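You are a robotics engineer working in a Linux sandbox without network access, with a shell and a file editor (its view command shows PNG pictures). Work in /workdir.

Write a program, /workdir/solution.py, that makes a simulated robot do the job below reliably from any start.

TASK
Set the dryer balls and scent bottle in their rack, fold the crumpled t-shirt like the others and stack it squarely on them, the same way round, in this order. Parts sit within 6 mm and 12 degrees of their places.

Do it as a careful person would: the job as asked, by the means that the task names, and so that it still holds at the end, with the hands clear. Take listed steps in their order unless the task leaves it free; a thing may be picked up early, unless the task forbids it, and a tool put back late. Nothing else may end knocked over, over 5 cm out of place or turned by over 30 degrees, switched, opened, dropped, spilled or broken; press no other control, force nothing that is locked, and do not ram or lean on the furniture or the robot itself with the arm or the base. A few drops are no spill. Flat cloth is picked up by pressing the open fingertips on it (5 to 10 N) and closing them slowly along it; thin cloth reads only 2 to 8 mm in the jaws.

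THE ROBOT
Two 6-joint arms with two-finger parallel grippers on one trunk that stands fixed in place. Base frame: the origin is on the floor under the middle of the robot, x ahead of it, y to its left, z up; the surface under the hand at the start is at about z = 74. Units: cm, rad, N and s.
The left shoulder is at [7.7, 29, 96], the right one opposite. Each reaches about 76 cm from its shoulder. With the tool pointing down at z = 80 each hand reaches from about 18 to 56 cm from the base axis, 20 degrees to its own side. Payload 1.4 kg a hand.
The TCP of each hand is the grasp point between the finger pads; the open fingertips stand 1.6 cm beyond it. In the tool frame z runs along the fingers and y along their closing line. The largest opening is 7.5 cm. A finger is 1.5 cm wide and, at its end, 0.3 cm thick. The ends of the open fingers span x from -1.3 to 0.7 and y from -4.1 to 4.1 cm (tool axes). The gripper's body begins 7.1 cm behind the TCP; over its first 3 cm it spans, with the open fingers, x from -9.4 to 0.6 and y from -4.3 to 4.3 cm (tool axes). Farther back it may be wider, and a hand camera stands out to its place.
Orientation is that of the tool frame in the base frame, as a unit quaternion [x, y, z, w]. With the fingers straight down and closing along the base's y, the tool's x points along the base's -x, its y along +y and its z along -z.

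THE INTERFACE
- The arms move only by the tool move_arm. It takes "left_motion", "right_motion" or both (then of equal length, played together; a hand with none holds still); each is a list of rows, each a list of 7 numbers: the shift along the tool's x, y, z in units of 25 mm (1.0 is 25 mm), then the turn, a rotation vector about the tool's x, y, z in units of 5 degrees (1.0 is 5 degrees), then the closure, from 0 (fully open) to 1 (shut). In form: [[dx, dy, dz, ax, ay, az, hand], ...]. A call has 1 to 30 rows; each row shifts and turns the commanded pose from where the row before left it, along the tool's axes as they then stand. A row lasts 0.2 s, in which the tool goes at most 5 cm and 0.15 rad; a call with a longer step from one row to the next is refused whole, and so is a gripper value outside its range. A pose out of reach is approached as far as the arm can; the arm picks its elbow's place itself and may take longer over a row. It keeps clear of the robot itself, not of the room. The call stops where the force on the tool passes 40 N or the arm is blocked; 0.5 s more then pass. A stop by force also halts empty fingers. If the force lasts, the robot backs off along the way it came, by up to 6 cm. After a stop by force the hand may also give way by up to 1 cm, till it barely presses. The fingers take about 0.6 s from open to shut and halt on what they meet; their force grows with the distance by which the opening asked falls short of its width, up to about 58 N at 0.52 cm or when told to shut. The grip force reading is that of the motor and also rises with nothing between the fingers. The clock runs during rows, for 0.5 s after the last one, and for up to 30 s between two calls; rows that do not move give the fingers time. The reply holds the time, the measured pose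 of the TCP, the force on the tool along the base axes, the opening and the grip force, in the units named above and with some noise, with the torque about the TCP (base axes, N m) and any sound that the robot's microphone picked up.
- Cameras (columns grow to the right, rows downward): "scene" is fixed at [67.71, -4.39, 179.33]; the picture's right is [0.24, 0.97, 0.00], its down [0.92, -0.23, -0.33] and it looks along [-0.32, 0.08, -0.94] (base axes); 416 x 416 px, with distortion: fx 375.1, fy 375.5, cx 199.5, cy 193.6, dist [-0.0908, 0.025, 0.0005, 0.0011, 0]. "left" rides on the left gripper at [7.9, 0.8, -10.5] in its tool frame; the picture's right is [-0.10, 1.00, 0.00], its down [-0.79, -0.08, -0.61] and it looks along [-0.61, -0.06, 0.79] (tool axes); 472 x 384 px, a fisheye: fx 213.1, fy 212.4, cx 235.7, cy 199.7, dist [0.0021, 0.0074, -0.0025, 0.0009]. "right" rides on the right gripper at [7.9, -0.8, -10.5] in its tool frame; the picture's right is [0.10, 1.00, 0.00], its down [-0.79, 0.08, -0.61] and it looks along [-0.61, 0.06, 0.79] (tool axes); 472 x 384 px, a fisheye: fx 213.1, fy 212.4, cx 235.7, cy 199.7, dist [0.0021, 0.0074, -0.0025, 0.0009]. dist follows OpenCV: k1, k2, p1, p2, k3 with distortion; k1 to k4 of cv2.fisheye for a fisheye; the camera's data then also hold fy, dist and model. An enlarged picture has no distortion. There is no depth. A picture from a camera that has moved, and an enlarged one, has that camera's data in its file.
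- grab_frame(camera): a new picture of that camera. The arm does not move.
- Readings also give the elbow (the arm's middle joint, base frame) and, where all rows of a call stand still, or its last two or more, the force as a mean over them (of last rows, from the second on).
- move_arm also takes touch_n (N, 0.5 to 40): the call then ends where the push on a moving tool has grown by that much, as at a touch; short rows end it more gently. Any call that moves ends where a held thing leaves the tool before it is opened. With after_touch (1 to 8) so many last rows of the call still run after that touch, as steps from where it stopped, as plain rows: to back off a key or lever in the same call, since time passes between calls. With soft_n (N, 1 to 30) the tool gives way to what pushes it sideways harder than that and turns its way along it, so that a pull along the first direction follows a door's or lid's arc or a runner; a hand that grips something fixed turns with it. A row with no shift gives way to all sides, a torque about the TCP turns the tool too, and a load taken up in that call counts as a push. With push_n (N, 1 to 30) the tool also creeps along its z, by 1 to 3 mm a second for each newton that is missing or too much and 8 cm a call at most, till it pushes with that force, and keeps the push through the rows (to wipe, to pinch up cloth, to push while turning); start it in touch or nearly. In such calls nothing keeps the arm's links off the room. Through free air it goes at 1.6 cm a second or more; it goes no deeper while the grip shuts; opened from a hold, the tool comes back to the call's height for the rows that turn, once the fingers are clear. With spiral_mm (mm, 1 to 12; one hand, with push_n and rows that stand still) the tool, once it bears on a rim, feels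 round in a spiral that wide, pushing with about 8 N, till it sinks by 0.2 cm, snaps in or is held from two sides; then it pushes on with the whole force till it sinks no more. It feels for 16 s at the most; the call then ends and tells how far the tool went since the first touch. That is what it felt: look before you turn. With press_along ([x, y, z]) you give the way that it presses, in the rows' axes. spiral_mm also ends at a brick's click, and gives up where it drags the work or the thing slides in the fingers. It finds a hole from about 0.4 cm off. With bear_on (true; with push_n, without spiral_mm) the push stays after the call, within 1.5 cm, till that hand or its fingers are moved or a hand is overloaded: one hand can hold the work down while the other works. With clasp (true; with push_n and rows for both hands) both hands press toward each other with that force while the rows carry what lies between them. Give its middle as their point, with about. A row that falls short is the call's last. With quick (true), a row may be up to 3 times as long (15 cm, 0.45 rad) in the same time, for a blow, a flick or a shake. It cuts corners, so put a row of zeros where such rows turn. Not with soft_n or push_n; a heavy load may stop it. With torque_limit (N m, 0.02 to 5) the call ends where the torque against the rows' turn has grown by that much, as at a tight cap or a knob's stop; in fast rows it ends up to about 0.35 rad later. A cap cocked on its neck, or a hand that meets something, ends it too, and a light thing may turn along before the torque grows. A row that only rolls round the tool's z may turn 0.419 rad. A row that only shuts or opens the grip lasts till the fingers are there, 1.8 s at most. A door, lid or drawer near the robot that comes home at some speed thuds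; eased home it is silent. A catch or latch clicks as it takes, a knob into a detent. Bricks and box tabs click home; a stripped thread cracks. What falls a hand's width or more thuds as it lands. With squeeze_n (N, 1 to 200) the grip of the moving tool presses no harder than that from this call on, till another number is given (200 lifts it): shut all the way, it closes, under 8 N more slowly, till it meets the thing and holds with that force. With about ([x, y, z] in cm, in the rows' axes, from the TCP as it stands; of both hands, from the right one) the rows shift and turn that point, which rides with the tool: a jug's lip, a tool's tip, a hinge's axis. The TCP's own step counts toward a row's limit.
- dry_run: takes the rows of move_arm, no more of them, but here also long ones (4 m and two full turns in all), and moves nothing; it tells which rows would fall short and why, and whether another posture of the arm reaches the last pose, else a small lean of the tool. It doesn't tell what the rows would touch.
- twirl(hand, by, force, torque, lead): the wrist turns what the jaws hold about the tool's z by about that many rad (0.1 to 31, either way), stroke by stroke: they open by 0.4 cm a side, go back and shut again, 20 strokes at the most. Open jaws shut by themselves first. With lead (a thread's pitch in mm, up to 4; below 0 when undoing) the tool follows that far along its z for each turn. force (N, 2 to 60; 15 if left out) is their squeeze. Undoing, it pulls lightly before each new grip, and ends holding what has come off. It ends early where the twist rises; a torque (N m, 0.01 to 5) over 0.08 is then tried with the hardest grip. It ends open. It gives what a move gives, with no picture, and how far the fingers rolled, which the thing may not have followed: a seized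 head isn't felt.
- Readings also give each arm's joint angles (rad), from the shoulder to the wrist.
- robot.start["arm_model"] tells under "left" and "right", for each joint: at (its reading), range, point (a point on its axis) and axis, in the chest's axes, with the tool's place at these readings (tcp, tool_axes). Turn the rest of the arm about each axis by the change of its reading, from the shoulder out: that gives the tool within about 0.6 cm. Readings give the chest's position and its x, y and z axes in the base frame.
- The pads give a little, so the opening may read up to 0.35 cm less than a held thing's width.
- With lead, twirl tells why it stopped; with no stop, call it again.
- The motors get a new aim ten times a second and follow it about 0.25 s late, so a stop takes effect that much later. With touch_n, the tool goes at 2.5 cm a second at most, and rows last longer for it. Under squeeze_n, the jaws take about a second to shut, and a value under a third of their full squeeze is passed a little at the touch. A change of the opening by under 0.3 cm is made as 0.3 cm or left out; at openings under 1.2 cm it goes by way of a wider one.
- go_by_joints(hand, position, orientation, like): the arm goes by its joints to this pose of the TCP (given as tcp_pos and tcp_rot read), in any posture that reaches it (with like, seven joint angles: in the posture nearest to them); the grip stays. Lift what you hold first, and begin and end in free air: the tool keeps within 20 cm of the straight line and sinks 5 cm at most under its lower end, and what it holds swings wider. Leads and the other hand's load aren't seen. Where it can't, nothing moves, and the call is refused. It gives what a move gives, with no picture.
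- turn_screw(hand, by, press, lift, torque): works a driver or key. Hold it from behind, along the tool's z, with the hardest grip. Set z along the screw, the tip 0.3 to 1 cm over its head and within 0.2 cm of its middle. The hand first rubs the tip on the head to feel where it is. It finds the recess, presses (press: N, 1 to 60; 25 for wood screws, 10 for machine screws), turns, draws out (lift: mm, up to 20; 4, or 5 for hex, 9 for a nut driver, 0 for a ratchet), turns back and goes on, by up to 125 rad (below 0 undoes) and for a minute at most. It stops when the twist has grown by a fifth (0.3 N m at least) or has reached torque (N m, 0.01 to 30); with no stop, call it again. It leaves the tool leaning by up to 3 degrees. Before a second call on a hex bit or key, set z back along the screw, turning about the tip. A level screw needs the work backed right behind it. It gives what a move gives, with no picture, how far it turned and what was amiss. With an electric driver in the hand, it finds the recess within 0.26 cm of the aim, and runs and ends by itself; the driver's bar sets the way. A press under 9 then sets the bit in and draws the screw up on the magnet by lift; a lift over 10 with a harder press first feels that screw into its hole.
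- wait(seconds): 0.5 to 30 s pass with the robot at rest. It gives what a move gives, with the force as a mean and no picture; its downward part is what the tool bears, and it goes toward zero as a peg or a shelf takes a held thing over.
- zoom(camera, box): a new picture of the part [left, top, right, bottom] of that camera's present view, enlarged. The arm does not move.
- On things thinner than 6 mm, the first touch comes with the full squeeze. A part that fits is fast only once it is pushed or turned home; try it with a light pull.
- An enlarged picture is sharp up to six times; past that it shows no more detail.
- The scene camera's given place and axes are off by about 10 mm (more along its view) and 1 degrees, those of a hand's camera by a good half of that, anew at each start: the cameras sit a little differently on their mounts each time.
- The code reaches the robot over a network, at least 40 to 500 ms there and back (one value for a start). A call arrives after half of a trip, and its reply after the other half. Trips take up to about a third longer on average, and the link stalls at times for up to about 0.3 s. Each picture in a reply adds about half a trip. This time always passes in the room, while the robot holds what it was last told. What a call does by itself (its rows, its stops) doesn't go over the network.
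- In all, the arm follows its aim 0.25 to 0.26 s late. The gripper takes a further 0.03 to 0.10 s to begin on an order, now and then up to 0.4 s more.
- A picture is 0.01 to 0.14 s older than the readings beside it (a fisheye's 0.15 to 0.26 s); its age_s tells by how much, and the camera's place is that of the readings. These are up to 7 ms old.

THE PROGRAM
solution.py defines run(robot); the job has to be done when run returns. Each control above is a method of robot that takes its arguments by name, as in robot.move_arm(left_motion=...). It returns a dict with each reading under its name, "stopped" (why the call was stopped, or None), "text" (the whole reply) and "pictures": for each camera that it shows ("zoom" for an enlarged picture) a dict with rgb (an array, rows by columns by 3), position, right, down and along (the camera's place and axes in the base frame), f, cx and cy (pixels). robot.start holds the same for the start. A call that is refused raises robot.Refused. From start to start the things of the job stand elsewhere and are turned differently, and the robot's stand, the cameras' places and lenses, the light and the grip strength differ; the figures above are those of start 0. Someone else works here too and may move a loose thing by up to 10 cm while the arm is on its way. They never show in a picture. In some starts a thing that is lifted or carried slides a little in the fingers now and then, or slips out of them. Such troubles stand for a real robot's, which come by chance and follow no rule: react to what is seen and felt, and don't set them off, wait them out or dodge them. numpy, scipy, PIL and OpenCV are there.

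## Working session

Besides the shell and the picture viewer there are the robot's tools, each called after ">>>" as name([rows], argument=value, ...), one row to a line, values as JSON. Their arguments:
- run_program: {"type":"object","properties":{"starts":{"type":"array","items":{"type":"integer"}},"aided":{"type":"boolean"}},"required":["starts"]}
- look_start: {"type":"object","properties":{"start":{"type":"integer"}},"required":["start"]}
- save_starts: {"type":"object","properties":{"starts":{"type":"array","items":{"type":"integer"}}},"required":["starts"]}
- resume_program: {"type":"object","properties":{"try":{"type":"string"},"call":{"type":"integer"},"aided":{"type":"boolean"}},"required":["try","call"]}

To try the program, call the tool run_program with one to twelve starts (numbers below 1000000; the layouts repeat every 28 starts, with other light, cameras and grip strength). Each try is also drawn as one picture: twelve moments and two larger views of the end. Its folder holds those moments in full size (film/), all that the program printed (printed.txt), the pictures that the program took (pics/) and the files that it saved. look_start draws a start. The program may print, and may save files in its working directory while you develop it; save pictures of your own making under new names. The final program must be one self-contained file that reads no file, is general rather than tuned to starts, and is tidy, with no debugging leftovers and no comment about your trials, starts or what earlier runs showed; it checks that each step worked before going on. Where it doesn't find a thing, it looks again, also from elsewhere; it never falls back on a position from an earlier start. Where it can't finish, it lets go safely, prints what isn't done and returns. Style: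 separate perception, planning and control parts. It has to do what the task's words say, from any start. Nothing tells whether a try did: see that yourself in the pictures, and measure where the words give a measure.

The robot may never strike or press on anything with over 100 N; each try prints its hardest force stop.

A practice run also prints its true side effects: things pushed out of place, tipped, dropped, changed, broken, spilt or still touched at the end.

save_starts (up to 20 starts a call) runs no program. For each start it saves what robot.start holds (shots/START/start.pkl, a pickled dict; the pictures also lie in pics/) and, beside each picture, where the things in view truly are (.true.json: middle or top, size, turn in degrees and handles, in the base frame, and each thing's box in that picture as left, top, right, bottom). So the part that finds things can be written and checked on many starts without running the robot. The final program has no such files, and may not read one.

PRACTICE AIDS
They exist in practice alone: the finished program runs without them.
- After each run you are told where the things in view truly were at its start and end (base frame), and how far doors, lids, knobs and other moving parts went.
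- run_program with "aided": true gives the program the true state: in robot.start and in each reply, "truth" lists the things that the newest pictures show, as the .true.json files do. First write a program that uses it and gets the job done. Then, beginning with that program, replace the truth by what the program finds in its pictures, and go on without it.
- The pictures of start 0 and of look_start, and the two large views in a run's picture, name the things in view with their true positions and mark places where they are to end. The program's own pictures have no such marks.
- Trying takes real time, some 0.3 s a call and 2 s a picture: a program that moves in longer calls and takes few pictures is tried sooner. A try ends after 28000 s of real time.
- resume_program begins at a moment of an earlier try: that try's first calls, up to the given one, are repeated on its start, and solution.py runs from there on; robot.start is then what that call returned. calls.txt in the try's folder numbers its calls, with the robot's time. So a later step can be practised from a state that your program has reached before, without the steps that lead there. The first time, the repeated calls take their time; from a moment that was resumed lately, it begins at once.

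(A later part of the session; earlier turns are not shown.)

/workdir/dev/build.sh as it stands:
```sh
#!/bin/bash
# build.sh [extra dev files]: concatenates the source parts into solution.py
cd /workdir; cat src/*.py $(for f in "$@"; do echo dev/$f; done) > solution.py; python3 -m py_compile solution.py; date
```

```bash
cd /workdir && cat src/b_see_cloth.py src/c_eyes.py src/z_run.py && sed -n 1,140p src/g_job.py
```

```text
def mirrored(half):
    """A symmetric line, from its half on the side of +y, which begins in the middle."""
    half = np.array(half, float)
    return np.vstack([half[:0:-1] * (1, -1), half])


def spaced(corners, step):
    """Points at even steps along the line through the corners, and the normals to their right."""
    run = np.append(0.0, np.cumsum(length(np.diff(corners, axis=0))))
    places = np.linspace(0.0, run[-1], int(run[-1] / step) + 1)
    points = np.column_stack([np.interp(places, run, values) for values in corners.T])
    ahead = np.gradient(points, axis=0)
    return points, ahead[:, ::-1] * (1, -1) / length(ahead)[:, None]


# The flat shirt's frame has its origin between the tips of the collar and heads toward the hem.
SHIRT_LENGTH, BODY_HALF = 42.5, 15.3
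SHOULDER_LINE = mirrored([(1.3, 0.0), (0.9, 3.2), (0.0, 5.2), (1.1, 6.3), (2.3, 8.9), (4.6, 14.0)])
SHIRT_OUTLINE = mirrored([(0.0, 0.0), (0.0, 5.2), (4.6, 14.0), (13.0, 23.0), (19.0, 20.0), (19.0, 16.0), (42.5, 15.3), (42.5, 0.0)])

# A folded shirt's frame has its origin in the middle and heads toward the collar.
FOLDED_OUTLINE = mirrored([(10.2, 0.0), (10.5, 3.0), (11.3, 5.0), (10.1, 6.1), (9.0, 9.0), (0.0, 9.2), (-10.0, 8.6),
                           (-10.7, 5.0), (-11.0, 0.0)])
DUCK = np.array([-4.1, 0.0])
DUCK_OUTLINE = np.array([(-5.1, 0.0) + 3.35 * unit(a) for a in range(50, 311, 20)] +
                        [(-0.9, -0.2) + 2.1 * unit(a) for a in range(-45, 101, 29)])
CLOTH_Z = TABLE_Z + 0.4


def cleaned(likeness):
    return ndimage.binary_opening(cv2.GaussianBlur(np.float32(likeness), (0, 0), 0.8) > 0.5, np.ones((3, 3)))


def cloth_mask(plan):
    return cleaned(np.maximum(plan.teal(), plan.yellow()))


def depth_map(plan, mask):
    """How deep each cell lies within the mask, or outside it; an unseen cell takes after the nearest seen one."""
    mask = mask[tuple(ndimage.distance_transform_edt(~plan.seen, return_distances=False, return_indices=True))]
    depth = np.where(mask, ndimage.distance_transform_edt(mask) - 0.5, 0.5 - ndimage.distance_transform_edt(~mask))
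    return cv2.GaussianBlur(np.float32(depth * plan.step), (0, 0), 0.8)


class Silhouette:
    """A piece of cloth as seen from above."""

    def __init__(self, plan, mask):
        self.plan, self.mask, self.depths = plan, mask, depth_map(plan, mask)
        self.centre, self.area = plan.xy[mask].mean(axis=0), mask.sum() * plan.step ** 2
        contour = max(cv2.findContours(np.uint8(mask), cv2.RETR_EXTERNAL, cv2.CHAIN_APPROX_NONE)[0], key=len)
        self.rim = plan.place(contour[::2, 0, ::-1])
        self.rim += self.depth(self.rim)[:, None] * self.outward(self.rim)
        self.whole = (plan.read(ndimage.binary_erosion(plan.seen, iterations=3), self.rim) < 0.5).sum() < 6
        self.face_up = (plan.yellow() * mask).sum() * plan.step ** 2 > 4.0

    def depth(self, xy):
        return self.plan.read(self.depths, xy)

    def outward(self, xy, reach=1.2):
        ring = np.array([unit(a) for a in range(0, 360, 30)])
        way = -self.depth(np.asarray(xy)[..., None, :] + reach * ring) @ ring
        return way / np.maximum(length(way), 1e-6)[..., None]

    def nearest(self, xy):
        return self.rim[length(self.rim - xy).argmin()]

    def corners(self):
        """The places where the rim juts out."""
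        jut = 0.5 - self.plan.ring_mean(self.mask, 0.0, 3.0)[0]
        return np.array(self.plan.peaks(jut * (self.mask & (self.depths < self.plan.step)), 0.09, 4.0))

    def sides(self, frame, ahead):
        """Where the rim lies to the right and to the left of a frame's axis, so far along it."""
        local = frame.local(self.rim)
        miss = np.abs(local[:, 0] - ahead)
        across = local[miss < max(0.7, miss.min() + 0.1), 1]
        return np.array([across.min(), across.max()])

    def end(self, frame, across):
        """How far the cloth reaches along a frame's axis, so far to the left of it."""
        return self.sides(Frame(frame.origin, frame.heading + 90), across)[0] * -1


def find_shirt(view, centre, half, pile):
    """The silhouette of the largest piece of cloth beside the pile, or None."""
    plan = Plan(view, centre, half, CLOTH_Z, 0.25)
    rays = at(plan.xy, CLOTH_Z) - view.position
    from_pile = np.min([pile.distance(view.position + rays * (z - view.position[2]) / rays[..., 2:], PILE_SIZE)
                        for z in (TABLE_Z, PILE_Z)], axis=0)
    for gap in (-99.0, 0.5, 1.5, 3.0):
        labels, count = ndimage.label(cloth_mask(plan) & plan.seen & (from_pile > gap))
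        areas = np.bincount(labels[from_pile > 3.0], minlength=count + 1)[1:] * plan.step ** 2
        if count == 0 or areas.max() < 80.0:
            return None
        mask = ndimage.binary_fill_holes(labels == 1 + areas.argmax())
        if (mask & (from_pile < max(gap, -3.0) + 0.5)).sum() * plan.step ** 2 < 6.0:
            break
    return Silhouette(plan, mask)


def snap_frame(shirt, frame, points):
    """The frame near a guess that brings a model's points onto the rim, and by how much they miss it."""
    def misses(change):
        return shirt.depth(Frame(frame.origin + change[:2], frame.heading + change[2]).world(points))

    fit = least_squares(misses, np.zeros(3), loss="soft_l1", f_scale=0.3, x_scale=(1, 1, 4), diff_step=None)
    return Frame(frame.origin + fit.x[:2], frame.heading + fit.x[2]), np.abs(fit.fun)


def find_collar(shirt, reach=14.0):
    """The shirt's frame, told by the collar and the shoulders as far as reach, and their mean misfit."""
    line = spaced(SHOULDER_LINE, 0.6)[0]
    line = line[np.abs(line[:, 1]) <= reach]
    weights = np.where(np.abs(line[:, 1]) < 7.0, 2.5, 1.0)
    chest = np.moveaxis(np.mgrid[6:13:3, -6:7:3], 0, -1).reshape(-1, 2)
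    nape, guesses = SHOULDER_LINE[len(SHOULDER_LINE) // 2], []
    for heading in range(0, 360, 4):
        turned = Frame((0, 0), heading)
        misses = np.minimum(np.abs(shirt.depth(shirt.rim[:, None] + turned.world(line - nape))), 1.5)
        bare = (shirt.depth(shirt.rim[:, None] + turned.world(chest - nape)) < 0).mean(axis=1)
        costs = np.average(misses, axis=1, weights=weights) + bare
        guesses.append((costs.min(), Frame(shirt.rim[costs.argmin()] - turned.world(nape), heading)))
    fits = [snap_frame(shirt, frame, line) for _, frame in sorted(guesses, key=first)[:6]]
    return min(((frame, np.average(np.minimum(misses, 1.5), weights=weights)) for frame, misses in fits), key=last)


def body_frame(shirt, collar):
    """The shirt's frame, its axis set through the middle of the body."""
    stations = np.arange(25.0, 38.0, 3.0)
    middles = [shirt.sides(collar, ahead).mean() for ahead in stations]
    slope, start = np.polyfit(np.append(stations, [0.0] * 3), np.append(middles, [0.0] * 3), 1)
    return Frame(collar.world((0.0, start)), collar.heading + math.degrees(math.atan(slope)))


def lies_flat(shirt, frame):
    """Whether the body lies spread out, with both corners of the hem."""
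    hem = np.array([shirt.end(frame, across) for across in (-12.5, -6.0, 0.0, 6.0, 12.5)])
    sides = np.abs([shirt.sides(frame, ahead) for ahead in (25.0, 30.0, 35.0, hem.min() - 2.0)])
    log('   flat? hem', hem, 'sides', sides.ravel(), 'area %.0f' % shirt.area)  #D
    return np.abs(hem - SHIRT_LENGTH).max() < 3.0 and np.abs(sides - BODY_HALF).max() < 2.5


def register(view, points, normals, pivot, spread, bulk=0.0):
    """Fits a rim of teal cloth to the picture, by a shift and a turn (rad) about the pivot of the given spread.

    Cloth that stands up by bulk may hide the rim on its far side. Gives where the pivot truly is, the turn
    as a matrix, and the share of the visible rim that fits."""
    level = points[:, 2].mean()
    plan = Plan(view, points[:, :2].mean(axis=0), np.ptp(points[:, :2], axis=0) / 2 + 9.0, level, 0.2)
    depths, clear = depth_map(plan, cleaned(plan.teal())), ndimage.binary_erosion(plan.seen, iterations=2)
    rays = points - view.position
    slopes = (rays[:, :2] * normals).sum(axis=1) / -rays[:, 2]
    doubt = 0.2 + 0.35 * np.abs(slopes) + bulk * np.maximum(slopes, 0.0) + 0.012 * length(points - pivot)

    def traces(change):
        rays = pivot + change[:3] + (points - pivot) @ turn_about(change[3:]).T - view.position
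        return (view.position + rays * (level - view.position[2]) / np.minimum(rays[:, 2:], -0.5))[:, :2]

    def misses(change, seen):
        return np.append(plan.read(depths, traces(change * spread)) * seen / doubt, 1.5 * change)

    def cost(change):
        places = traces(change * spread)
        miss = np.minimum(np.abs(plan.read(depths, places)) / (doubt + 0.4), 2.0)
        return np.where(plan.read(clear, places) > 0.5, miss, 0.8).mean() + 0.02 * change @ change

    change = min((np.array([x, y, 0, 0, 0, 0]) for x, y in itertools.product(np.linspace(-2.4, 2.4, 13), repeat=2)), key=cost)
    for softness in (2.0, 1.0, 1.0):
        seen = plan.read(clear, traces(change * spread)) > 0.5
        fit = least_squares(misses, change, args=(seen,), loss="cauchy", f_scale=softness, diff_step=None)
        change = fit.x
    share = (np.abs(fit.fun[:-6]) < 1.5)[seen].sum() / max(seen.sum(), 15)
    return pivot + (change * spread)[:3], turn_about((change * spread)[3:]), share


def find_duck(view, centre, half, z):
    """The frame of the folded shirt whose top lies at the height z, told by its print and its outline, and the match."""
    plan = Plan(view, centre, np.add(half, 14.0), z, 0.4)
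    teal, yellow = (np.where(plan.seen, values, 0.5) for values in (plan.teal(), plan.yellow()))
    rim, outward = spaced(FOLDED_OUTLINE, 2.0)
    terms = ((teal, rim - 2.0 * outward, 1.0), (teal, rim + 3.5 * outward, -1.0), (yellow, [(-6.5, 0), (-4, 0), (-0.8, 0)], 0.5))
    ducks = plan.peaks(plan.ring_mean(yellow, 0.0, 2.0)[0] * plan.ring_mean(teal, 5.0, 6.0)[0] * plan.seen, 0.35, 8.0)[:4]
    frames = [Frame(duck - Frame((0, 0), heading).world(DUCK + (back, 0)), heading)
              for duck in ducks for heading in range(0, 360, 4) for back in (-1.0, 0.5)]
    fits = [(frame, sum(weight * plan.read(values, frame.world(spots)).mean() for values, spots, weight in terms) / 1.5)
            for frame in frames]
    return max(fits, key=last, default=(None, 0.0))


def fit_pile(view, pile, spot, spread):
    """Where the view shows a spot on the pile's top, the turn that levels the view, and the match."""
    rim, outward = spaced(FOLDED_OUTLINE, 1.0)
    rim, outward = pile.world(rim), outward @ pile.axes
    faces_camera = ((view.position[:2] - rim) * outward).sum(axis=1) > 0
    duck = pile.world(DUCK_OUTLINE)
    points = np.vstack([at(rim, np.where(faces_camera, TABLE_Z + 0.6, PILE_Z - 0.6)), at(duck, PILE_Z)])
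    inward = pile.world(DUCK) - duck
    return register(view, points, np.vstack([outward, 0.1 * inward]), at(pile.world(spot), PILE_Z), spread)


class Eyes:
    """Takes the pictures and corrects them for the cameras' errors."""

    def __init__(self, robot, arms):
        self.robot, self.arms = robot, arms
        self.offset = np.zeros(3)
        self.scene_camera = View(robot.start["pictures"]["scene"])
        self.wood = {name: wood_tone(View(robot.start["pictures"][name])) for name in ("scene", *SIDE)}
        self.mount_errors = {hand: [mount_error(View(robot.start["pictures"][hand]), arms.pose(hand))] for hand in SIDE}

    def _arm_screens(self, hands):
        return [ball for hand in hands for ball in zip(*arm_balls(hand, self.arms.pose(hand)))]

    def _scene_view(self, picture):
        view = View(picture, self.wood["scene"])
        view.position += self.offset
        view.screens = self._arm_screens(SIDE)
        keep(view, self.wood['scene'])  #D
        return view

    def scene(self):
        return self._scene_view(self.robot.grab_frame(camera="scene")["pictures"]["scene"])

    def zoom(self, centre, half):
        """The scene camera's enlarged view of a round patch of the table."""
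        rim = at(np.array([unit(a) for a in range(0, 360, 30)]) * half + centre[:2], TABLE_Z + 2) - self.offset
        pixels, most = self.scene_camera.pixels(rim), min(self.scene_camera.lit.shape) - 1
        side = int(min(np.ptp(pixels, axis=0).max(), most))
        left, top = np.clip((pixels.min(axis=0) + pixels.max(axis=0) - side) / 2, 0, most - side).astype(int).tolist()
        return self._scene_view(self.robot.zoom(camera="scene", box=[left, top, left + side, top + side])["pictures"]["zoom"])

    def hand(self, hand):
        time.sleep(PICTURE_LAG)
        view = View(self.robot.grab_frame(camera=hand)["pictures"][hand], self.wood[hand])
        tool, opening = self.arms.pose(hand), self.arms.opening(hand)
        if opening > 7.4 and len(self.mount_errors[hand]) < 5:
            self.mount_errors[hand].append(mount_error(view, tool))
        view.position += tool.rot @ np.median(self.mount_errors[hand], axis=0)
        view.tool, view.opening, view.screens = tool, opening, self._arm_screens([OTHER[hand]])
        keep(view, self.wood[hand])  #D
        return view


def run(robot):
    robot = spy(robot)  #D
    place = Workplace(robot)
    place.find_table_and_rack()
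    undone = Racking(place).run()
    try:
        undone += Folding(place).run()
    except Trouble as trouble:
        undone.append(str(trouble))
    print("Not done: " + "; ".join(undone) if undone else "Done.")
# ----------------------------------------------------------------------------------------------
# The job
# ----------------------------------------------------------------------------------------------

HOVER = 7.0
BALL_FORCE, BOTTLE_FORCE = 20.0, 50.0


class Workplace:
    """The robot, and what is known about the things on its table."""

    def __init__(self, robot):
        self.arms = Arms(robot)
        self.eyes = Eyes(robot, self.arms)
        self.table = self.rack = self.bottle = self.pile = None
        self.balls, self.filled, self.bottle_seated = [], np.zeros(len(SEATS), bool), False
        self.cloth, self.false_bottles, self.false_balls = np.zeros((0, 2)), [], []

    def window(self):
        """Middle and half size of the table's top."""
        near, far, right, left = self.table
        return np.array([near + far, right + left]) / 2, np.array([far - near, left - right]) / 2 + 2

    def views(self):
        """Views of the table: first from the scene camera, then from the hands, from one place after the other."""
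        self.arms.park()
        yield self.eyes.scene()
        middle = min(self.window()[0][0], 50.0)
        for y in (25.0, 0.0, -25.0, -50.0):
            yield self.eyes.zoom(np.array([middle, y]), 32.0)
        for hand, sides in (("right", (-50.0, -15.0, -70.0)), ("left", (10.0, 40.0))):
            for y in sides:
                self.arms.travel({hand: lookout(hand, (middle, y, TABLE_Z), 25.0)})
                yield self.eyes.hand(hand)
            self.arms.park()

    def find_table_and_rack(self):
        """Finds both, and tunes the scene camera to the left arm by a close look at the rack."""
        self.arms.park()
        self.table = find_table(self.eyes.scene())
        for view in self.views():
            rack, match = find_rack(view, *self.window(), range(0, 360, 3), 0.3)
            view = self.eyes.zoom(rack.origin, 20.0)
            rack, match = find_rack(view, rack.origin, 8.0, range(0, 360, 2))
            log('rack', rack.origin, rack.heading, match)  #D
            if match < 0.28:
                continue
            middle, turn, _ = fit_edges(view, rack_edges(view, rack, filled_seats(view, rack)), at(rack.origin, RACK_Z),
                                        (0.8, 0.8, 2.0, 0.01, 0.01, 0.03), 0.3)
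            rack = Frame(rack.origin, rack.heading + angle_of(turn[:, 0]))
            self.arms.park(["right"])
            self.arms.travel({"left": lookout("left", at(rack.origin, RACK_Z))})
            view = self.eyes.hand("left")
            close, _ = find_rack(view, rack.origin, 6.0, rack.heading + np.arange(-8, 9, 2))
            guesses = [Frame(origin, rack.heading) for origin in (close.origin, rack.origin)]
            seen, turn, match = max((fit_rack(view, guess, filled_seats(view, guess), (0.0, 0.0)) for guess in guesses), key=last)
            way = (seen - view.tool.pos) @ turn
            log('rack close', view.tool.pos + way, '%.2f' % match, 'scene', middle, tr('rack', view.tool.pos + way))  #D
            if match > 0.5:
                self.rack = Frame(view.tool.pos + way, rack.heading)
                self.eyes.offset += at(self.rack.origin, RACK_Z) - middle
                self.arms.park()
                self.table = find_table(self.eyes.scene())
                return
        raise Trouble("the rack was not found")

    def look_at_rack(self):
        """Finds the rack anew, with the arms out of the way."""
        self.arms.park()
        view = self.eyes.zoom(self.rack.origin, 27.0)
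        self.rack, _ = find_rack(view, self.rack.origin, 13.0, self.rack.heading + np.arange(-60, 61, 1.5))
        self.filled = filled_seats(view, self.rack)

    def look_for_balls(self):
        self.balls = []
        for view in self.views():
            if not self.balls:
                plan = Plan(view, *self.window(), TABLE_Z + 2, 0.5)
                self.cloth = plan.xy[::3, ::3][cloth_mask(plan)[::3, ::3]] if not view.fisheye else self.cloth
            known = [*at(np.reshape(self.balls, (-1, 2)), BALL_Z), *at(self.rack.world(SEATS[self.filled]), SEATED_BALL_Z)]
            self.balls += [ball for ball in find_balls(view, self.table, *self.window())
                           if all(view.miss(at(ball, BALL_Z), other) > (4.5 if view.fisheye else 3.3) for other in known)
                           and sum(length(ball - other) < 2.0 for other in self.false_balls) < 3]
            if len(self.balls) + self.filled.sum() >= len(SEATS):
                return

    def look_for_bottle(self):
        def free(xy):
            clear = on_table(self.table, xy, -1.0) & (xy[..., 1] < self.table.left - 2) & (self.rack.distance(xy, RACK_SIZE) > 0.5)
            for ball in self.balls:
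                clear &= length(xy - ball) > 3.0
            return clear

        self.bottle = None
        for view in self.views():
            found = []
            for foot, _ in find_bottle(view, *self.window(), free):
                close = view if view.fisheye else self.eyes.zoom(foot, 8.0)
                for place, likeness in find_bottle(close, foot, 3.0, free)[:1]:
                    doubt = 0.25 * sum(length(place - other) < 2.0 for other in self.false_bottles)
                    found.append((likeness + last(fit_bottle(close, place, 0.25)) - doubt, place))
            log('bottle candidates', [(round(m, 2), p[:2].round().tolist()) for m, p in sorted(found, key=first)[::-1][:2]])  #D
            if found and max(found, key=first)[0] > 0.95:
                self.bottle = max(found, key=first)[1]
                return

    def look_at_pile(self, distance=20.0):
        """Finds the pile from above, in the readings of the right arm. Gives whether it is there."""
        self.arms.park(["left"])
        self.arms.travel({"right": lookout("right", at(self.pile.origin, PILE_Z), distance)})
        view = self.eyes.hand("right")
        pile, likeness = find_duck(view, self.pile.origin, 14.0, PILE_Z)
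        if likeness < 0.6:
            return False
        for _ in range(2):
            middle, turn, match = fit_pile(view, pile, (0.0, 0.0), (1.5, 1.5, 1.0, 0.07, 0.07, 0.1))
            pile = Frame(middle, pile.heading + angle_of(turn[:, 0]))
        self.pile = Frame(view.tool.pos + (middle - view.tool.pos) @ turn, pile.heading)
        log('pile', self.pile.origin, '%.1f match %.2f %.2f' % (self.pile.heading, likeness, match), tp(self.pile))  #D
        return match > 0.7

    def find_pile(self):
        for view in self.views():
            middle, half = self.window()
            self.pile, likeness = find_duck(view, middle - (0.0, 15.0), half + (0.0, 15.0), PILE_Z)
            if likeness > 0.7 and self.look_at_pile():
                return
        raise Trouble("the pile of folded shirts was not found")

    def look_at_shirt(self):
        """The shirt's silhouette, with the arms out of the way."""
        best = None
        for view in self.views():
            shirt = find_shirt(view, *self.window(), self.pile)
            if shirt and not view.fisheye:
                reach = length(shirt.rim - shirt.centre).max() + 3.0
                shirt = find_shirt(self.eyes.zoom(shirt.centre, reach), shirt.centre, reach + 3.0, self.pile)
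            if shirt and shirt.whole:
                return shirt
            best = max(best, shirt, key=lambda found: found.area if found else 0.0)
```

```bash
cd /workdir && ls && ls dev && ls -d try*/0* tries/* 2>/dev/null | tail -5; cat dev/spy.py; cat dev/resume.sh dev/c.sh dev/m.py dev/lib.py
```

```text
__pycache__
dev
pics
runs
shots
solution.py
src
start0
view
build.sh
c.sh
cam.py
d1.py
e1.py
e2.py
ed.py
kin.py
last.sh
lay.py
lib.py
m.py
mk.sh
mock.py
r.sh
resume.sh
show.py
spy.py
t1.py
t10.py
t11.py
t12.py
t13.py
t14.py
t15.py
t16.py
t17.py
t18.py
t19.py
t2.py
t20.py
t21.py
t22.py
t3.py
t4.py
t5.py
t6.py
t7.py
t8.py
t9.py
t_tip.py
v.py
x1.py
x_arc.py
x_balls.py
x_base.py
x_bottle.py
x_half2.py
x_half3.py
x_lay2.py
x_pile.py
x_press.py
x_probe.py
x_resume.py
x_side.py
x_strip.py
x_two.py


import time, pickle
np.set_printoptions(precision=1, suppress=True, linewidth=200)
_LOG = open('log.txt', 'a'); _S = {'t': 0, 'truth': [], 'n': 0, 'T0': time.time()}
def log(*a): print('%3d %5.1f' % (_S['n'], _S['t']), *a, file=_LOG, flush=True)
def tr(name, p):
    T = [np.array(t['centre']) for t in _S['truth'] if name in t['name']]
    return 'true-seen %s' % (min(T, key=lambda c: length(c - p)) - p) if T else ''
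class spy:
    def __init__(s, robot): s.r = robot; s.start = robot.start; s.Refused = robot.Refused
    def __getattr__(s, n):
        def call(**k):
            r = getattr(s.r, n)(**k); _S['n'] += 1; _S['t'] = r.get('time_s', _S['t'])
            if r.get('pictures'): _S['truth'] = r.get('truth', [])
            return r
        return call
_print = print
def print(*a, **k):
    _print(*a, **k)
    if 'file' not in k: log('PRINT', *a)
def keep(view, wood):
    d = {k: v for k, v in vars(view).items() if k not in ('tone', 'lit')}
    if d['tool'] is not None: d['tool'] = tuple(d['tool'])
    pickle.dump((_S['n'], d, wood, _S['truth']), open('views.pkl', 'ab'))
def tb():
    R = [t for t in _S['truth'] if 'rack' in t['name']]; B = [t for t in _S['truth'] if 'bottle' in t['name']]
    if not R or not B: return ''
    c = np.array(B[0]['centre']); s = min((at(Frame(R[0]['centre'], R[0]['yaw'] + k).world(SOCKET), RACK_Z + 3.2) for k in (0, 180)), key=lambda p: length(p - c))
    return 'TRUE middle-socket %s tilt %s' % (c - s, B[0]['tilt'])
def _shirt(): return next((t for t in _S['truth'] if 'lies_open' in t), None)
def _pile(): return max((t for t in _S['truth'] if 'folded' in t['name'] and 'lies_open' not in t), key=lambda t: t['centre'][2], default=None)
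def ts():
    t = _shirt()
    return 'TRUE c %s open %.2f neck %s top %.1f wall %.0f' % (np.array(t['centre']), t['lies_open'], np.array(t['neck']), t['top_z'], time.time() - _S['T0']) if t else ''
def tp(F):
    t = _pile()
    return 'TRUE-seen %s %.1f' % (np.array(t['centre'][:2]) - F.origin, wrap(t['yaw'] + 90 - F.heading)) if t else ''
def te():
    t, p = _shirt(), _pile()
    if not t or not p: return ''
    F = Frame(p['centre'], p['yaw'] + 90)
    return 'ON PILE centre %s neck %s corners %s hem %s' % (F.local(t['centre']), F.local(t['neck']), F.local(t['corners']).ravel(), F.local(t['own_corners'][:2]).ravel())
def lit(x):
    if isinstance(x, Frame): return 'Frame(%r, %r)' % (x.origin.tolist(), x.heading)
    if isinstance(x, np.ndarray): return 'np.array(%r, %r).reshape(%r)' % (x.tolist(), x.dtype.name, x.shape)
    if isinstance(x, np.generic): return repr(x.item())
    if isinstance(x, dict): return '{%s}' % ', '.join('%r: %s' % (k, lit(v)) for k, v in x.items())
    if hasattr(x, '_fields'): return '%s(%s)' % (type(x).__name__, ', '.join(map(lit, x)))
    if isinstance(x, list): return '[%s]' % ', '.join(map(lit, x))
    if isinstance(x, tuple): return '(%s,)' % ', '.join(map(lit, x)) if x else '()'
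    return repr(x)
def mark(name, f):
    skip = ('robot', 'reading', 'arms', 'eyes', 'place', 'hands', 'site', 'scene_camera')
    state = {k: {n: v for n, v in vars(o).items() if n not in skip} for k, o in dict(place=f.place, arms=f.arms, eyes=f.eyes, hands=f.hands, fold=f).items()}
    open('marks.txt', 'a').write('%s %d %s\n' % (name, _S['n'], lit(state)))
def restore(robot, n, state):
    _S['n'] = n; robot = spy(robot); place = Workplace.__new__(Workplace); arms = place.arms = Arms.__new__(Arms); eyes = place.eyes = Eyes.__new__(Eyes)
    arms.robot = eyes.robot = robot; eyes.arms = arms; arms.reading = robot.wait(seconds=.5); eyes.scene_camera = View(robot.grab_frame(camera='scene')['pictures']['scene'])
    f = Folding(place)
    for k, o in dict(place=place, arms=arms, eyes=eyes, hands=f.hands, fold=f).items(): vars(o).update(state[k])
    f.site = Site(place.table, place.rack, place.pile, eyes.scene())
    return f
#!/bin/bash
# resume.sh 045/14 mark[:k] 'python lines using f' : builds solution.py to go on from a mark
d=/workdir/runs/${1/\//_start}; m=${2%%:*}; k=1; [[ $2 == *:* ]] && k=${2##*:}
line=$(grep "^$m " $d/marks.txt | sed -n ${k}p); n=$(echo "$line" | cut -d' ' -f2)
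printf 'def run(robot):\n    f = restore(robot, %s, %s)\n    %s\n' "$n" "$(echo "$line" | cut -d' ' -f3-)" "$3" > /workdir/dev/x_resume.py
/workdir/dev/build.sh spy.py $4 x_resume.py; echo "try $(basename $d) call $n"
#!/bin/bash
# c.sh run/start [pattern to drop] : the cloth part of a log, short
sed -n '/ shirt \[/,$p' /workdir/runs/${1/\//_start}/log.txt | grep -vE "${2:-carried|site|sight|press|miss}" | sed -E 's/array\(//g; s/\]\),/]/g; s/ +/ /g; s/np.float64//g; s/ top [0-9.]+ wall [0-9]+//; s/'"'"'//g' | cut -c1-${3:-190}
import sys,glob
from cam import *
# m.py run:pic ... [c=l,t,r,b] [s=scale] [n=cols]
o=dict(c='0,0,472,384',s='0.85',n='4'); ims=[]
for a in sys.argv[1:]:
    if '=' in a: o[a[0]]=a[2:]
for a in sys.argv[1:]:
    if '=' in a: continue
    r,ps=a.split(':'); r=r.replace('/','_start')
    for p in ps.split(','):
        f=picfile(r,int(p)); l,t,rr,b=map(int,o['c'].split(',')); im=cv2.imread(f)[...,::-1]
        im=im[t:b,l:rr] if im.shape[1]==472 else cv2.resize(im,(b-t,b-t),interpolation=cv2.INTER_AREA)
        s=float(o['s']); im=cv2.resize(im,None,fx=s,fy=s,interpolation=cv2.INTER_CUBIC if s>1 else cv2.INTER_AREA); im=(255*(im/255.)**.75).astype(np.uint8)
        cv2.putText(im,a.split(':')[0][-6:]+':'+p,(4,14),0,.45,(255,255,0)); ims.append(im)
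save('a',grid(ims,min(int(o['n']),len(ims))))
import glob,numpy as np
np.set_printoptions(precision=2,suppress=True,linewidth=220)
for _f in sorted(glob.glob('/workdir/src/*.py')): exec(compile(open(_f).read(),_f,'exec'))
import cam,pickle,json,time
def show(plan,*marks,vals=None,s=1):
    L=np.stack([plan.light+plan.warm/3-plan.green/3,plan.light+plan.warm/3+plan.green*2/3,plan.light-plan.warm*2/3-plan.green/3],-1)+np.array([4.95,4.77,4.5])
    im=np.clip(np.exp(L),0,255).astype(np.uint8) if vals is None else np.repeat(np.uint8(np.clip(vals,0,1)*255)[...,None],3,-1)
    im[~plan.seen]//=3; im=cv2.resize(im,None,fx=s,fy=s)
    for k,m in enumerate(marks):
        for q in np.reshape(m,(-1,2)):
            i,j=((q-plan.origin)/plan.step+.5)*s; cv2.circle(im,(int(j),int(i)),2,[(255,0,0),(0,0,255),(255,255,0),(255,0,255)][k%4],-1)
    return im[::-1,::-1].copy()
def handview(i,e,h):
    s=cam.load(i); tool=Pose(np.array(s[h+'_tcp_pos']),Rotation.from_quat(s[h+'_tcp_rot']).as_matrix())
    v=View(s['pictures'][h]); ME=mount_error(v,tool); W=wood_tone(v)
    tool=Pose(*e['pose'][h]); v=View(e['pic'],W); v.position=v.position+tool.rot@ME; v.tool=tool; v.opening=e['opening'][h]
    return v
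def draw(v,rgb,*sets,s=2,box=None):
    im=cv2.resize((255*(rgb/255.)**.75).astype(np.uint8),None,fx=s,fy=s,interpolation=cv2.INTER_CUBIC)
    for k,P in enumerate(sets):
        for u in v.pixels(P).reshape(-1,2):
            if np.abs(u).max()<2000: cv2.circle(im,tuple(np.int32((u+.5)*s)),1,[(0,255,0),(255,0,0),(0,0,255)][k],-1)
    return im
log=lambda *a:None
def views(run):
    out={}; f=open('/workdir/runs/'+run.replace('/','_start')+'/views.pkl','rb')
    while True:
        try: r=pickle.load(f); out[r[0]]=r
        except EOFError: return out
def getview(run,call):
    V=views(run); n,d,wood,truth=V[max(k for k in V if k<=call)]; p=cam.loadpic(cam.picfile(run,n)); v=View(p,wood); vars(v).update(d); v.rgb=p['rgb']; v.truth=truth
    if v.tool is not None: v.tool=Pose(*v.tool)
    return v
```

```bash
cd /workdir && ls runs | tail -8; ls runs/048_start0 runs/048_start0/film; dev/c.sh 048/0 'carried|site|sight' 200; cat runs/048_start0/printed.txt | tail -5
```

```text
046_start0
047_start0
048_start0
048_start11
048_start14
048_start20
048_start4
048_start6
runs/048_start0:
calls.txt
film
film.png
log.txt
marks.txt
pics
printed.txt
solution.py
views.pkl

runs/048_start0/film:
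00_0s.png
01_16s.png
02_49s.png
03_96s.png
04_132s.png
05_183s.png
06_230s.png
07_295s.png
08_351s.png
09_401s.png
10_423s.png
11_477s.png
159 232.4 shirt [ 50.9 -13.5] area 320 collar [56.6 -6.5] 228 0.50 False TRUE c [ 52.2 -14. 76.2] open 0.22 neck [ 56.7 -10.5 74.2]
160 232.4 pinch {left: ([46.6, -2.9] 5, 12, 0.6), right: ([ 41.3, -15.7] -77, -24, 0.6)}
167 247.6 press {left: 0.7 lag 2.3 F 8, right: 0.4 lag 1.1 F 4}
168 247.6 miss left [-0.5 0.7 -0. ] 1.00 z 74.3
169 247.6 miss right [ 0.5 0.1 -0. ] 0.88 z 73.7
174 254.1 press {left: -0.8 lag 0.6 F 1}
175 254.1 miss left [ 0.1 -0. 0. ] 1.00 z 74.5
176 257.2 shut [0.19, 0.19]
187 276.3 shirt [ 51.3 -11.1] area 1245 collar [40.2 6.4] 305 0.15 False TRUE c [ 52.2 -11.3 74.5] open 0.81 neck [40.7 4.7 74.2]
187 276.3 flat? hem [35.9 45.1 44.4 43.5 30.5] sides [13.5 14.1 12.9 12.1 12.1 10.8 12.9 12.6] area 1245
188 276.3 pinch {left: ([51.8, 9.5] -2, 12, 0.8), right: ([33.3, -3.5] 67, 0, 1.0)}
193 286.7 press {left: 0.7 lag 2.1 F 8, right: 0.4 lag 2.1 F 8}
194 286.7 miss left [ 0.2 -0.4 -0. ] 1.00 z 73.9
195 286.7 miss right [-0.3 0. -0. ] 1.00 z 74.1
196 290.6 shut [0.24, 0.19]
203 308.5 shirt [48.8 -4.5] area 1332 collar [26.7 -7.5] 7 0.11 False TRUE c [48.5 -5.2 74.6] open 0.86 neck [28.7 -8.4 74.2]
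203 308.5 flat? hem [43.4 42.7 43.1 43.5 44.5] sides [15.7 15.8 15.9 15.8 15.8 15.6 14.8 15.2] area 1332
205 308.5 pinch {left: ([65.9, 11.8] 7, 38, 0.5)}
209 318.5 press {left: 0.5 lag 1.9 F 3}
210 318.5 miss left [0. 0. 0.] 1.00 z 73.6
211 321.9 shut [0.24]
218 333.4 pinch {right: ([ 68.4, -16. ] 7, 44, 0.5)}
224 343.8 press {right: 0.6 lag 3.0 F 6}
225 343.8 miss right [-0.1 0.5 -0. ] 1.00 z 74.8
226 346.9 shut [0.22]
232 357.4 pinch {left: ([39.5, 10.2] 7, 0, 1.0)}
236 365.4 press {left: 0.3 lag 1.8 F 9}
237 365.4 miss left [ 0.2 -0.1 0. ] 1.00 z 74.2
238 368.5 shut [0.31]
244 379.1 pinch {right: ([ 43. , -22.2] 7, 0, 1.0)}
249 387.5 press {right: 0.4 lag 1.6 F 6}
250 387.5 miss right [ 0. -0.3 0. ] 1.00 z 74.2
251 390.6 shut [0.34]
257 400.6 strip [[-7. -7.4 -7.6 -8.2 -8.6 -8.9 -9.3 -9.7]
 [ 8.2 8.5 8.8 9.1 9.6 9.5 9.1 8.6]] TRUE c [49.3 -4.9 75. ] open 0.48 neck [29.2 -7.8 74.2]
260 400.6 pinch {left: ([28.5, 0.4] 227, 24, 0.6), right: ([ 30.1, -13.3] -18, 0, 0.9)}
265 412.1 press {left: 0.4 lag 1.4 F 10, right: 0.5 lag 1.7 F 13}
266 412.1 miss left [ 0. -0. -0.] 1.00 z 73.9
267 412.1 miss right [-0. -0. 0.] 1.00 z 73.9
268 416.2 shut [0.22, 0.31]
270 418.6 hem [32.2 32.1 31.9] [-9.9 9.1] TRUE c [40.1 -6.4 80.8] open 0.40 neck [26.1 -8.5 91.3]
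277 435.9 pile [ 56. -54.] 360.3 match 0.88 1.00 TRUE-seen [0.2 0.3] -1.3
280 439.8 package [53.4 -4.5] 12.5 miss 0.5 2.2 [-11.1 -9.9] [11.4 11.2] TRUE c [53.7 -4.5 75.5] open 0.27 neck [59.8 -4.6 77.1]
280 439.8 trail ends 14.4 off
280 439.8 pinch {right: ([ 46. , -13.8] -38, 0, 0.9)}
284 448.1 press {right: 0.7 lag 2.0 F 6}
285 448.1 miss right [-0.7 -0.2 -0. ] 1.00 z 74.6
289 452.9 press {right: -0.5 lag 0.7 F 2}
290 452.9 miss right [-0.9 0. -0. ] 1.00 z 75.2
294 457.6 press {right: -0.5 lag 0.8 F 2}
295 457.6 miss right [-0.4 0.4 -0. ] 1.00 z 75.8
296 461.0 shut [0.36]
303 473.2 end TRUE c [ 55.3 -51.4 79.3] open 0.30 neck [ 69. -49.9 77.2] ON PILE centre [-0.9 2.3] neck [12.7 4. ] corners [ -9.8 -8.1 12.6 -2.6 10.4 11.6 -12.2 9.5] hem [ 3.8 6.2 4.3 -2.3]
304 476.8 PRINT Done.
Racking a ball: the ball is not where it was.
Done.
```

```bash
cd /workdir/dev && python m.py '048/0:159,187,203,218,232,244,257,270,280,303' s=0.85 n=4; ls ../runs/048_start0/pics | tail -30
```

```text
295_scene.json
295_scene.png
296_zoom.json
296_zoom.png
299_left.json
299_left.png
300_right.json
300_right.png
303_left.json
303_left.png
304_right.json
304_right.png
307_zoom.json
307_zoom.png
315_right.json
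315_right.png
317_scene.json
317_scene.png
318_zoom.json
318_zoom.png
320_right.json
320_right.png
323_right.json
323_right.png
328_right.json
328_right.png
333_right.json
333_right.png
342_right.json
342_right.png
```

View /workdir/view/a.png

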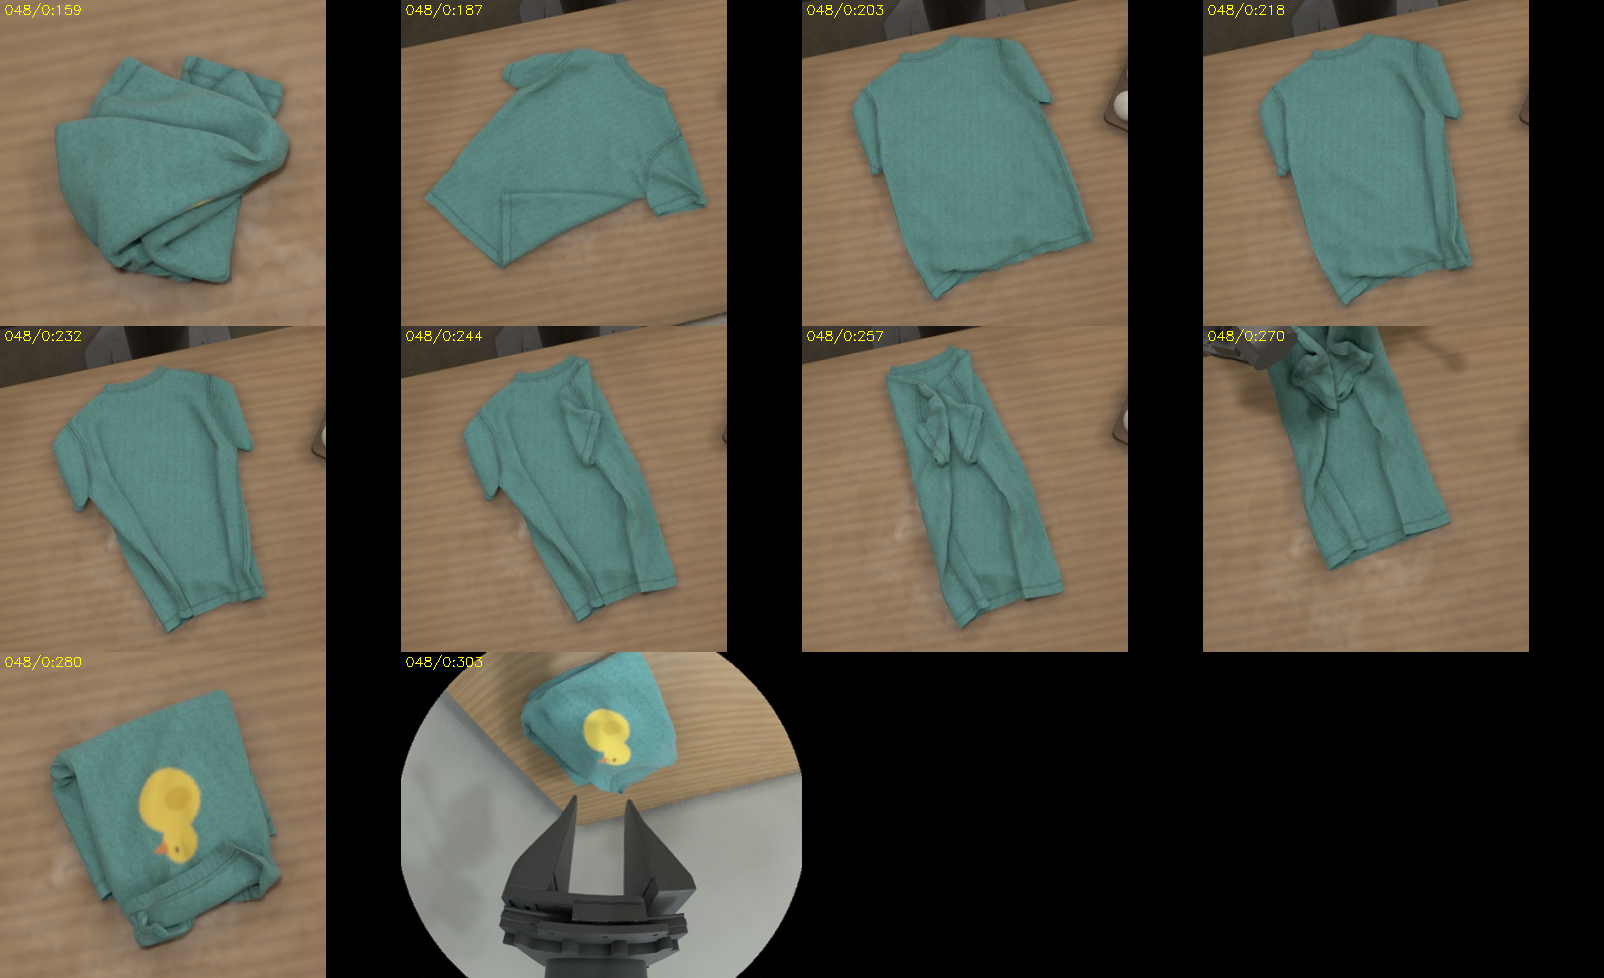

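```bash
cd /workdir && for s in 4 11; do echo == $s; dev/c.sh 048/$s 'carried|site|sight|press|miss|dry' 210 | head -32; done; grep -h "STOP" runs/04[5-8]*/log.txt | sed -E 's/array\(//g; s/ +/ /g' | cut -c1-220 | head -20
```

```text
== 4
185 283.5 shirt [39. -0.1] area 337 collar [46.7 5.3] 214 0.45 False TRUE c [40. -0.8 76.1] open 0.23 neck [45.5 1.3 74.2]
186 283.5 pinch {left: ([37.7, 11.4] -10, 0, 0.7), right: ([28.3, 0.7] 83, 24, 0.6)}
194 299.1 shut [0.16, 0.16]
195 300.3 !! STOP stopped in row 4 (right hand): the arm was blocked; the commanded pose is now the measured one {left: [35.9, 12. , 78.8] right: [28.6, 2. , 79.7])}
195 300.3 PRINT Spreading the shirt: the arm was stopped in row 4 (right hand): the arm was blocked.
202 309.1 shirt [38.6 0.6] area 355 collar [46.3 6.1] 214 0.41 False TRUE c [39.5 -0.1 76. ] open 0.24 neck [45.3 1.4 74.2]
203 309.1 pinch {left: ([37.2, 12.5] 18, 0, 1.0), right: ([31.8, -7. ] -54, 0, 0.9)}
211 325.8 shut [0.18, 0.0]
219 333.8 shut [0.16]
220 337.2 PRINT Spreading the shirt: the left arm cannot carry the shirt there.
223 344.2 !! STOP stopped in row 18 (right hand): the arm was blocked; the commanded pose is now the measured one {left: [20.5, 56.6, 96.6] right: [ 20.6, -56.7, 96.6])}
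227 345.9 shirt [30.2 1.1] area 543 collar [19.4 -1.8] 12 0.39 True TRUE c [29.8 0.6 75.7] open 0.35 neck [41.5 5.3 75.1]
228 345.9 pinch {left: ([42.3, 1.8] -69, 0, 1.0), right: ([ 23.1, -13.6] -47, -31, 0.3)}
236 358.6 shut [0.0, 0.22]
255 376.5 shut [0.0]
266 387.6 shut [0.0]
266 387.6 PRINT Spreading the shirt: the left hand holds no cloth.
271 394.1 shirt [30.1 0.9] area 565 collar [18.9 -2. ] 9 0.43 True TRUE c [29.7 0.5 75.6] open 0.37 neck [41.8 6. 74.7]
271 394.1 PRINT Spreading the shirt: the hands cannot reach the shirt.
273 394.1 shirt [30.1 0.9] area 565 collar [19. -2.1] 10 0.43 True TRUE c [29.7 0.5 75.6] open 0.37 neck [41.8 6. 74.7]
273 394.1 PRINT Spreading the shirt: the hands cannot reach the shirt.
273 394.1 PRINT Not done: the shirt could not be spread out
== 11
177 256.9 shirt [ 50.4 -16.6] area 337 collar [55.8 -9. ] 231 0.46 False TRUE c [ 50.7 -17.5 76.2] open 0.22 neck [ 55.2 -13.9 74.2]
178 256.9 pinch {left: ([45.5, -5.7] 5, 24, 0.4), right: ([ 40.7, -19.1] -47, 0, 0.7)}
195 284.2 shut [0.25, 0.27]
198 290.6 PRINT Spreading the shirt: the left arm cannot carry the shirt there.
203 297.6 shirt [ 27.6 -15.7] area 499 collar [35. -7.3] 208 0.27 False TRUE c [ 28.7 -18.2 75.9] open 0.32 neck [31.8 -4.8 74.3]
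203 297.6 flat? hem [11.6 15.3 23.3 28. 20.8] sides [ 1.2 9.9 4.4 7. 4.4 7. 15.4 9.6] area 499
204 297.6 pinch {left: ([30.3, -1.6] -44, 0, 0.9), right: ([ 25. , -33.7] -18, -24, 0.7)}
212 312.4 shut [0.32, 0.2]
220 328.0 shirt [ 55.5 -10.9] area 721 collar [ 42.8 -11.4] 355 0.49 False TRUE c [54.2 -9.4 75.4] open 0.47 neck [57.2 6.3 74.2]
221 328.0 pinch {left: ([51.2, 7.3] 237, 0, 0.9), right: ([ 41.2, -21.5] -57, 0, 0.9)}
241 355.2 shut [0.0, 0.23]
247 362.4 shut [0.0]
253 369.4 shut [0.05]
253 369.4 PRINT Spreading the shirt: the left hand holds no cloth.
258 377.7 shirt [ 55.4 -10.9] area 730 collar [ 54.3 -28. ] 81 0.51 False TRUE c [54.2 -9.4 75.4] open 0.47 neck [57.1 6.4 74.2]
259 377.7 pinch {left: ([51.1, 7.5] 239, 0, 0.9), right: ([ 41.1, -21.6] -59, 0, 0.9)}
268 394.0 shut [0.22, 0.25]
276 410.3 shirt [ 49.9 -12.8] area 1200 collar [32.1 -3.9] 321 0.23 False TRUE c [ 49.1 -14.4 74.8] open 0.76 neck [40.7 0.7 74.2]
276 410.3 flat? hem [31.9 40.3 45.3 39. 30.9] sides [14.1 25.4 13.6 12.8 10.3 9. 13.8 13.7] area 1200
285 410.3 pinch {left: ([42.1, 2.3] 15, 0, 0.7), right: ([ 27.7, -14.8] 71, 0, 1.0)}
293 429.4 shut [0.18, 0.23]
296 440.3 PRINT Spreading the shirt: the left arm cannot reach [27. -1. 82.].
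296 440.3 PRINT Not done: the shirt could not be spread out
 55 71.4 !! STOP stopped in row 1 (left hand): the force on the tool passed its limit at 40 N (the readings are from after the stop); the commanded pose is now the measured one {'left': [50.9, 17.2, 77.5])}
117 173.9 !! STOP stopped in row 14 (right hand): the arm was blocked; the commanded pose is now the measured one {'right': [ 20.2, -56.7, 96. ])}
195 300.3 !! STOP stopped in row 4 (right hand): the arm was blocked; the commanded pose is now the measured one {'left': [35.9, 12. , 78.8]), 'right': [28.6, 2. , 79.7])}
223 344.2 !! STOP stopped in row 18 (right hand): the arm was blocked; the commanded pose is now the measured one {'left': [20.5, 56.6, 96.6]), 'right': [ 20.6, -56.7, 96.6])}
```

```bash
cd /workdir && cat dev/x_half3.py; sed -n 140,150p src/g_job.py; cat dev/ed.py dev/build.sh; grep -n "press(\|\.lag(\|solve(\|blend(" src/*.py | grep -v "^src/h_fold"
```

```text
def run(robot):
    g=Rig(robot)
    A={'left':(32.3,4.2),'right':(33.6,-10.4)}; ap=24
    def P(h,yaw,l=ap):   # mirrored yaw; lean about the closing line, fingers inward
        s=SIGN[h]; y=s*yaw; t=y if s*np.sin(np.radians(y))<0 else y+180
        return pose(y,l,t)
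    Y0,Y1,Y2=70,75,88
    g.pinch({h:(A[h],P(h,Y0)) for h in A},opening=3.5,press=1.0)
    robot.grab_frame(camera='left')
    if min(g.r[h+'_opening'] for h in A)<.08: return
    for h in A: A[h]=(A[h][0],A[h][1]-SIGN[h]*.9)
    def duo(*Q,step=3):
        g.move(**{h:[tip(h,(x,A[h][1]+dy,z),P(h,y),1) for x,z,y,dy in Q] for h in A},step=step)
    duo((32.5,79,Y0,0),(31,86,Y1,0),(30,93,Y1,0))
    robot.grab_frame(camera='left')
    g.shirt('up',(48,-2,75),22)
    t=[t for t in g.things('shirt') if 'lies_open' in t][0]; H=np.mean(t['own_corners'][:2],0); 
    xe=H[0]+1; xf=xe-20.5; dy=0
    duo((xf,93,Y1,dy*.3),*[(xf+20*np.sin(a),75.5+18*np.cos(a),Y1+10*np.sin(a),dy) for a in np.radians([30,55,75])],(xe,76,Y2,dy))
    robot.grab_frame(camera='left'); robot.grab_frame(camera='right')
    g.move(**{h:[(None,None,.7,1)] for h in A})
    g.move(**{h:[(g.cmd[h][0]+(2,SIGN[h]*2,5),fit(h,g.cmd[h][0]+(2,SIGN[h]*2,5),g.cmd[h][1]),None)] for h in A})
    g.park('left','right'); g.shirt('half',(49,-2,75),16)
            best = max(best, shirt, key=lambda found: found.area if found else 0.0)
        if best is None:
            raise Trouble("the shirt was not found")
        return best

    def obstacles(self, but=None):
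        """All that stands on the table, but for the thing at one place."""
        top = np.moveaxis(np.mgrid[-5.6:5.7:1.6, -11.2:11.3:1.6], 0, -1)
        things = [posts(self.balls, BALL_Z + BALL_RADIUS, BALL_RADIUS),
                  posts(self.rack.world(SEATS[self.filled]), SEATED_BALL_Z + BALL_RADIUS, BALL_RADIUS)]
        if self.bottle is not None:
def sub(f,*pairs):
    f='/workdir/src/'+f+'.py'; s=open(f).read()
    for a,b in zip(pairs[::2],pairs[1::2]):
        assert s.count(a)==1,(f,s.count(a),a[:70]); s=s.replace(a,b)
    open(f,'w').write(s)
def between(f,a,b,new):
    f='/workdir/src/'+f+'.py'; s=open(f).read(); assert s.count(a)==1,(f,s.count(a),a); i=s.index(a); j=s.index(b,i+1) if b else len(s)
    open(f,'w').write(s[:i]+new+s[j:])
#!/bin/bash
# build.sh [extra dev files]: concatenates the source parts into solution.py
cd /workdir; cat src/*.py $(for f in "$@"; do echo dev/$f; done) > solution.py; python3 -m py_compile solution.py; date
src/d_plan.py:24:def solve(hand, point, yaw=None, lean=(0.0, 0.0), hold=(0.0, 0.0, 0.0), margin=0.06):
src/d_plan.py:35:def blend(hand, start, end, shares, polar=False, margin=0.03):
src/d_plan.py:46:        poses.append(solve(hand, point, yaw + share * turn, lean + share * (end_lean - lean), margin=margin))
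src/d_plan.py:65:            legs = {hand: blend(hand, tracks[hand][-1], end, shares, margin=margin) for hand, end in zip(paths, ends)}
src/d_plan.py:83:    return [above_start] + blend(hand, above_start, above_end, (0.25, 0.5, 0.75, 1.0), polar=True) + [end]
src/d_plan.py:93:        pose = solve(hand, point, hold=(3.0, 0.0, distance + extra), margin=0.1)
src/d_plan.py:96:    return solve(hand, at(arm_base(hand) + 50 * unit(bearing(hand, point)), 98.0), lean=30 * unit(bearing(hand, point)))
src/f_control.py:85:    def press(self, hands, height):
src/f_control.py:89:        free = {hand: self.lag(hand) for hand in hands}
src/f_control.py:94:            missing = {hand: give[hand] - max(self.lag(hand) - free[hand], 0.0) for hand in hands}
src/f_control.py:97:        log('   press', {h: '%.1f lag %.1f F %.0f' % (free[h], self.lag(h), self.load(h)) for h in hands})  #D
```

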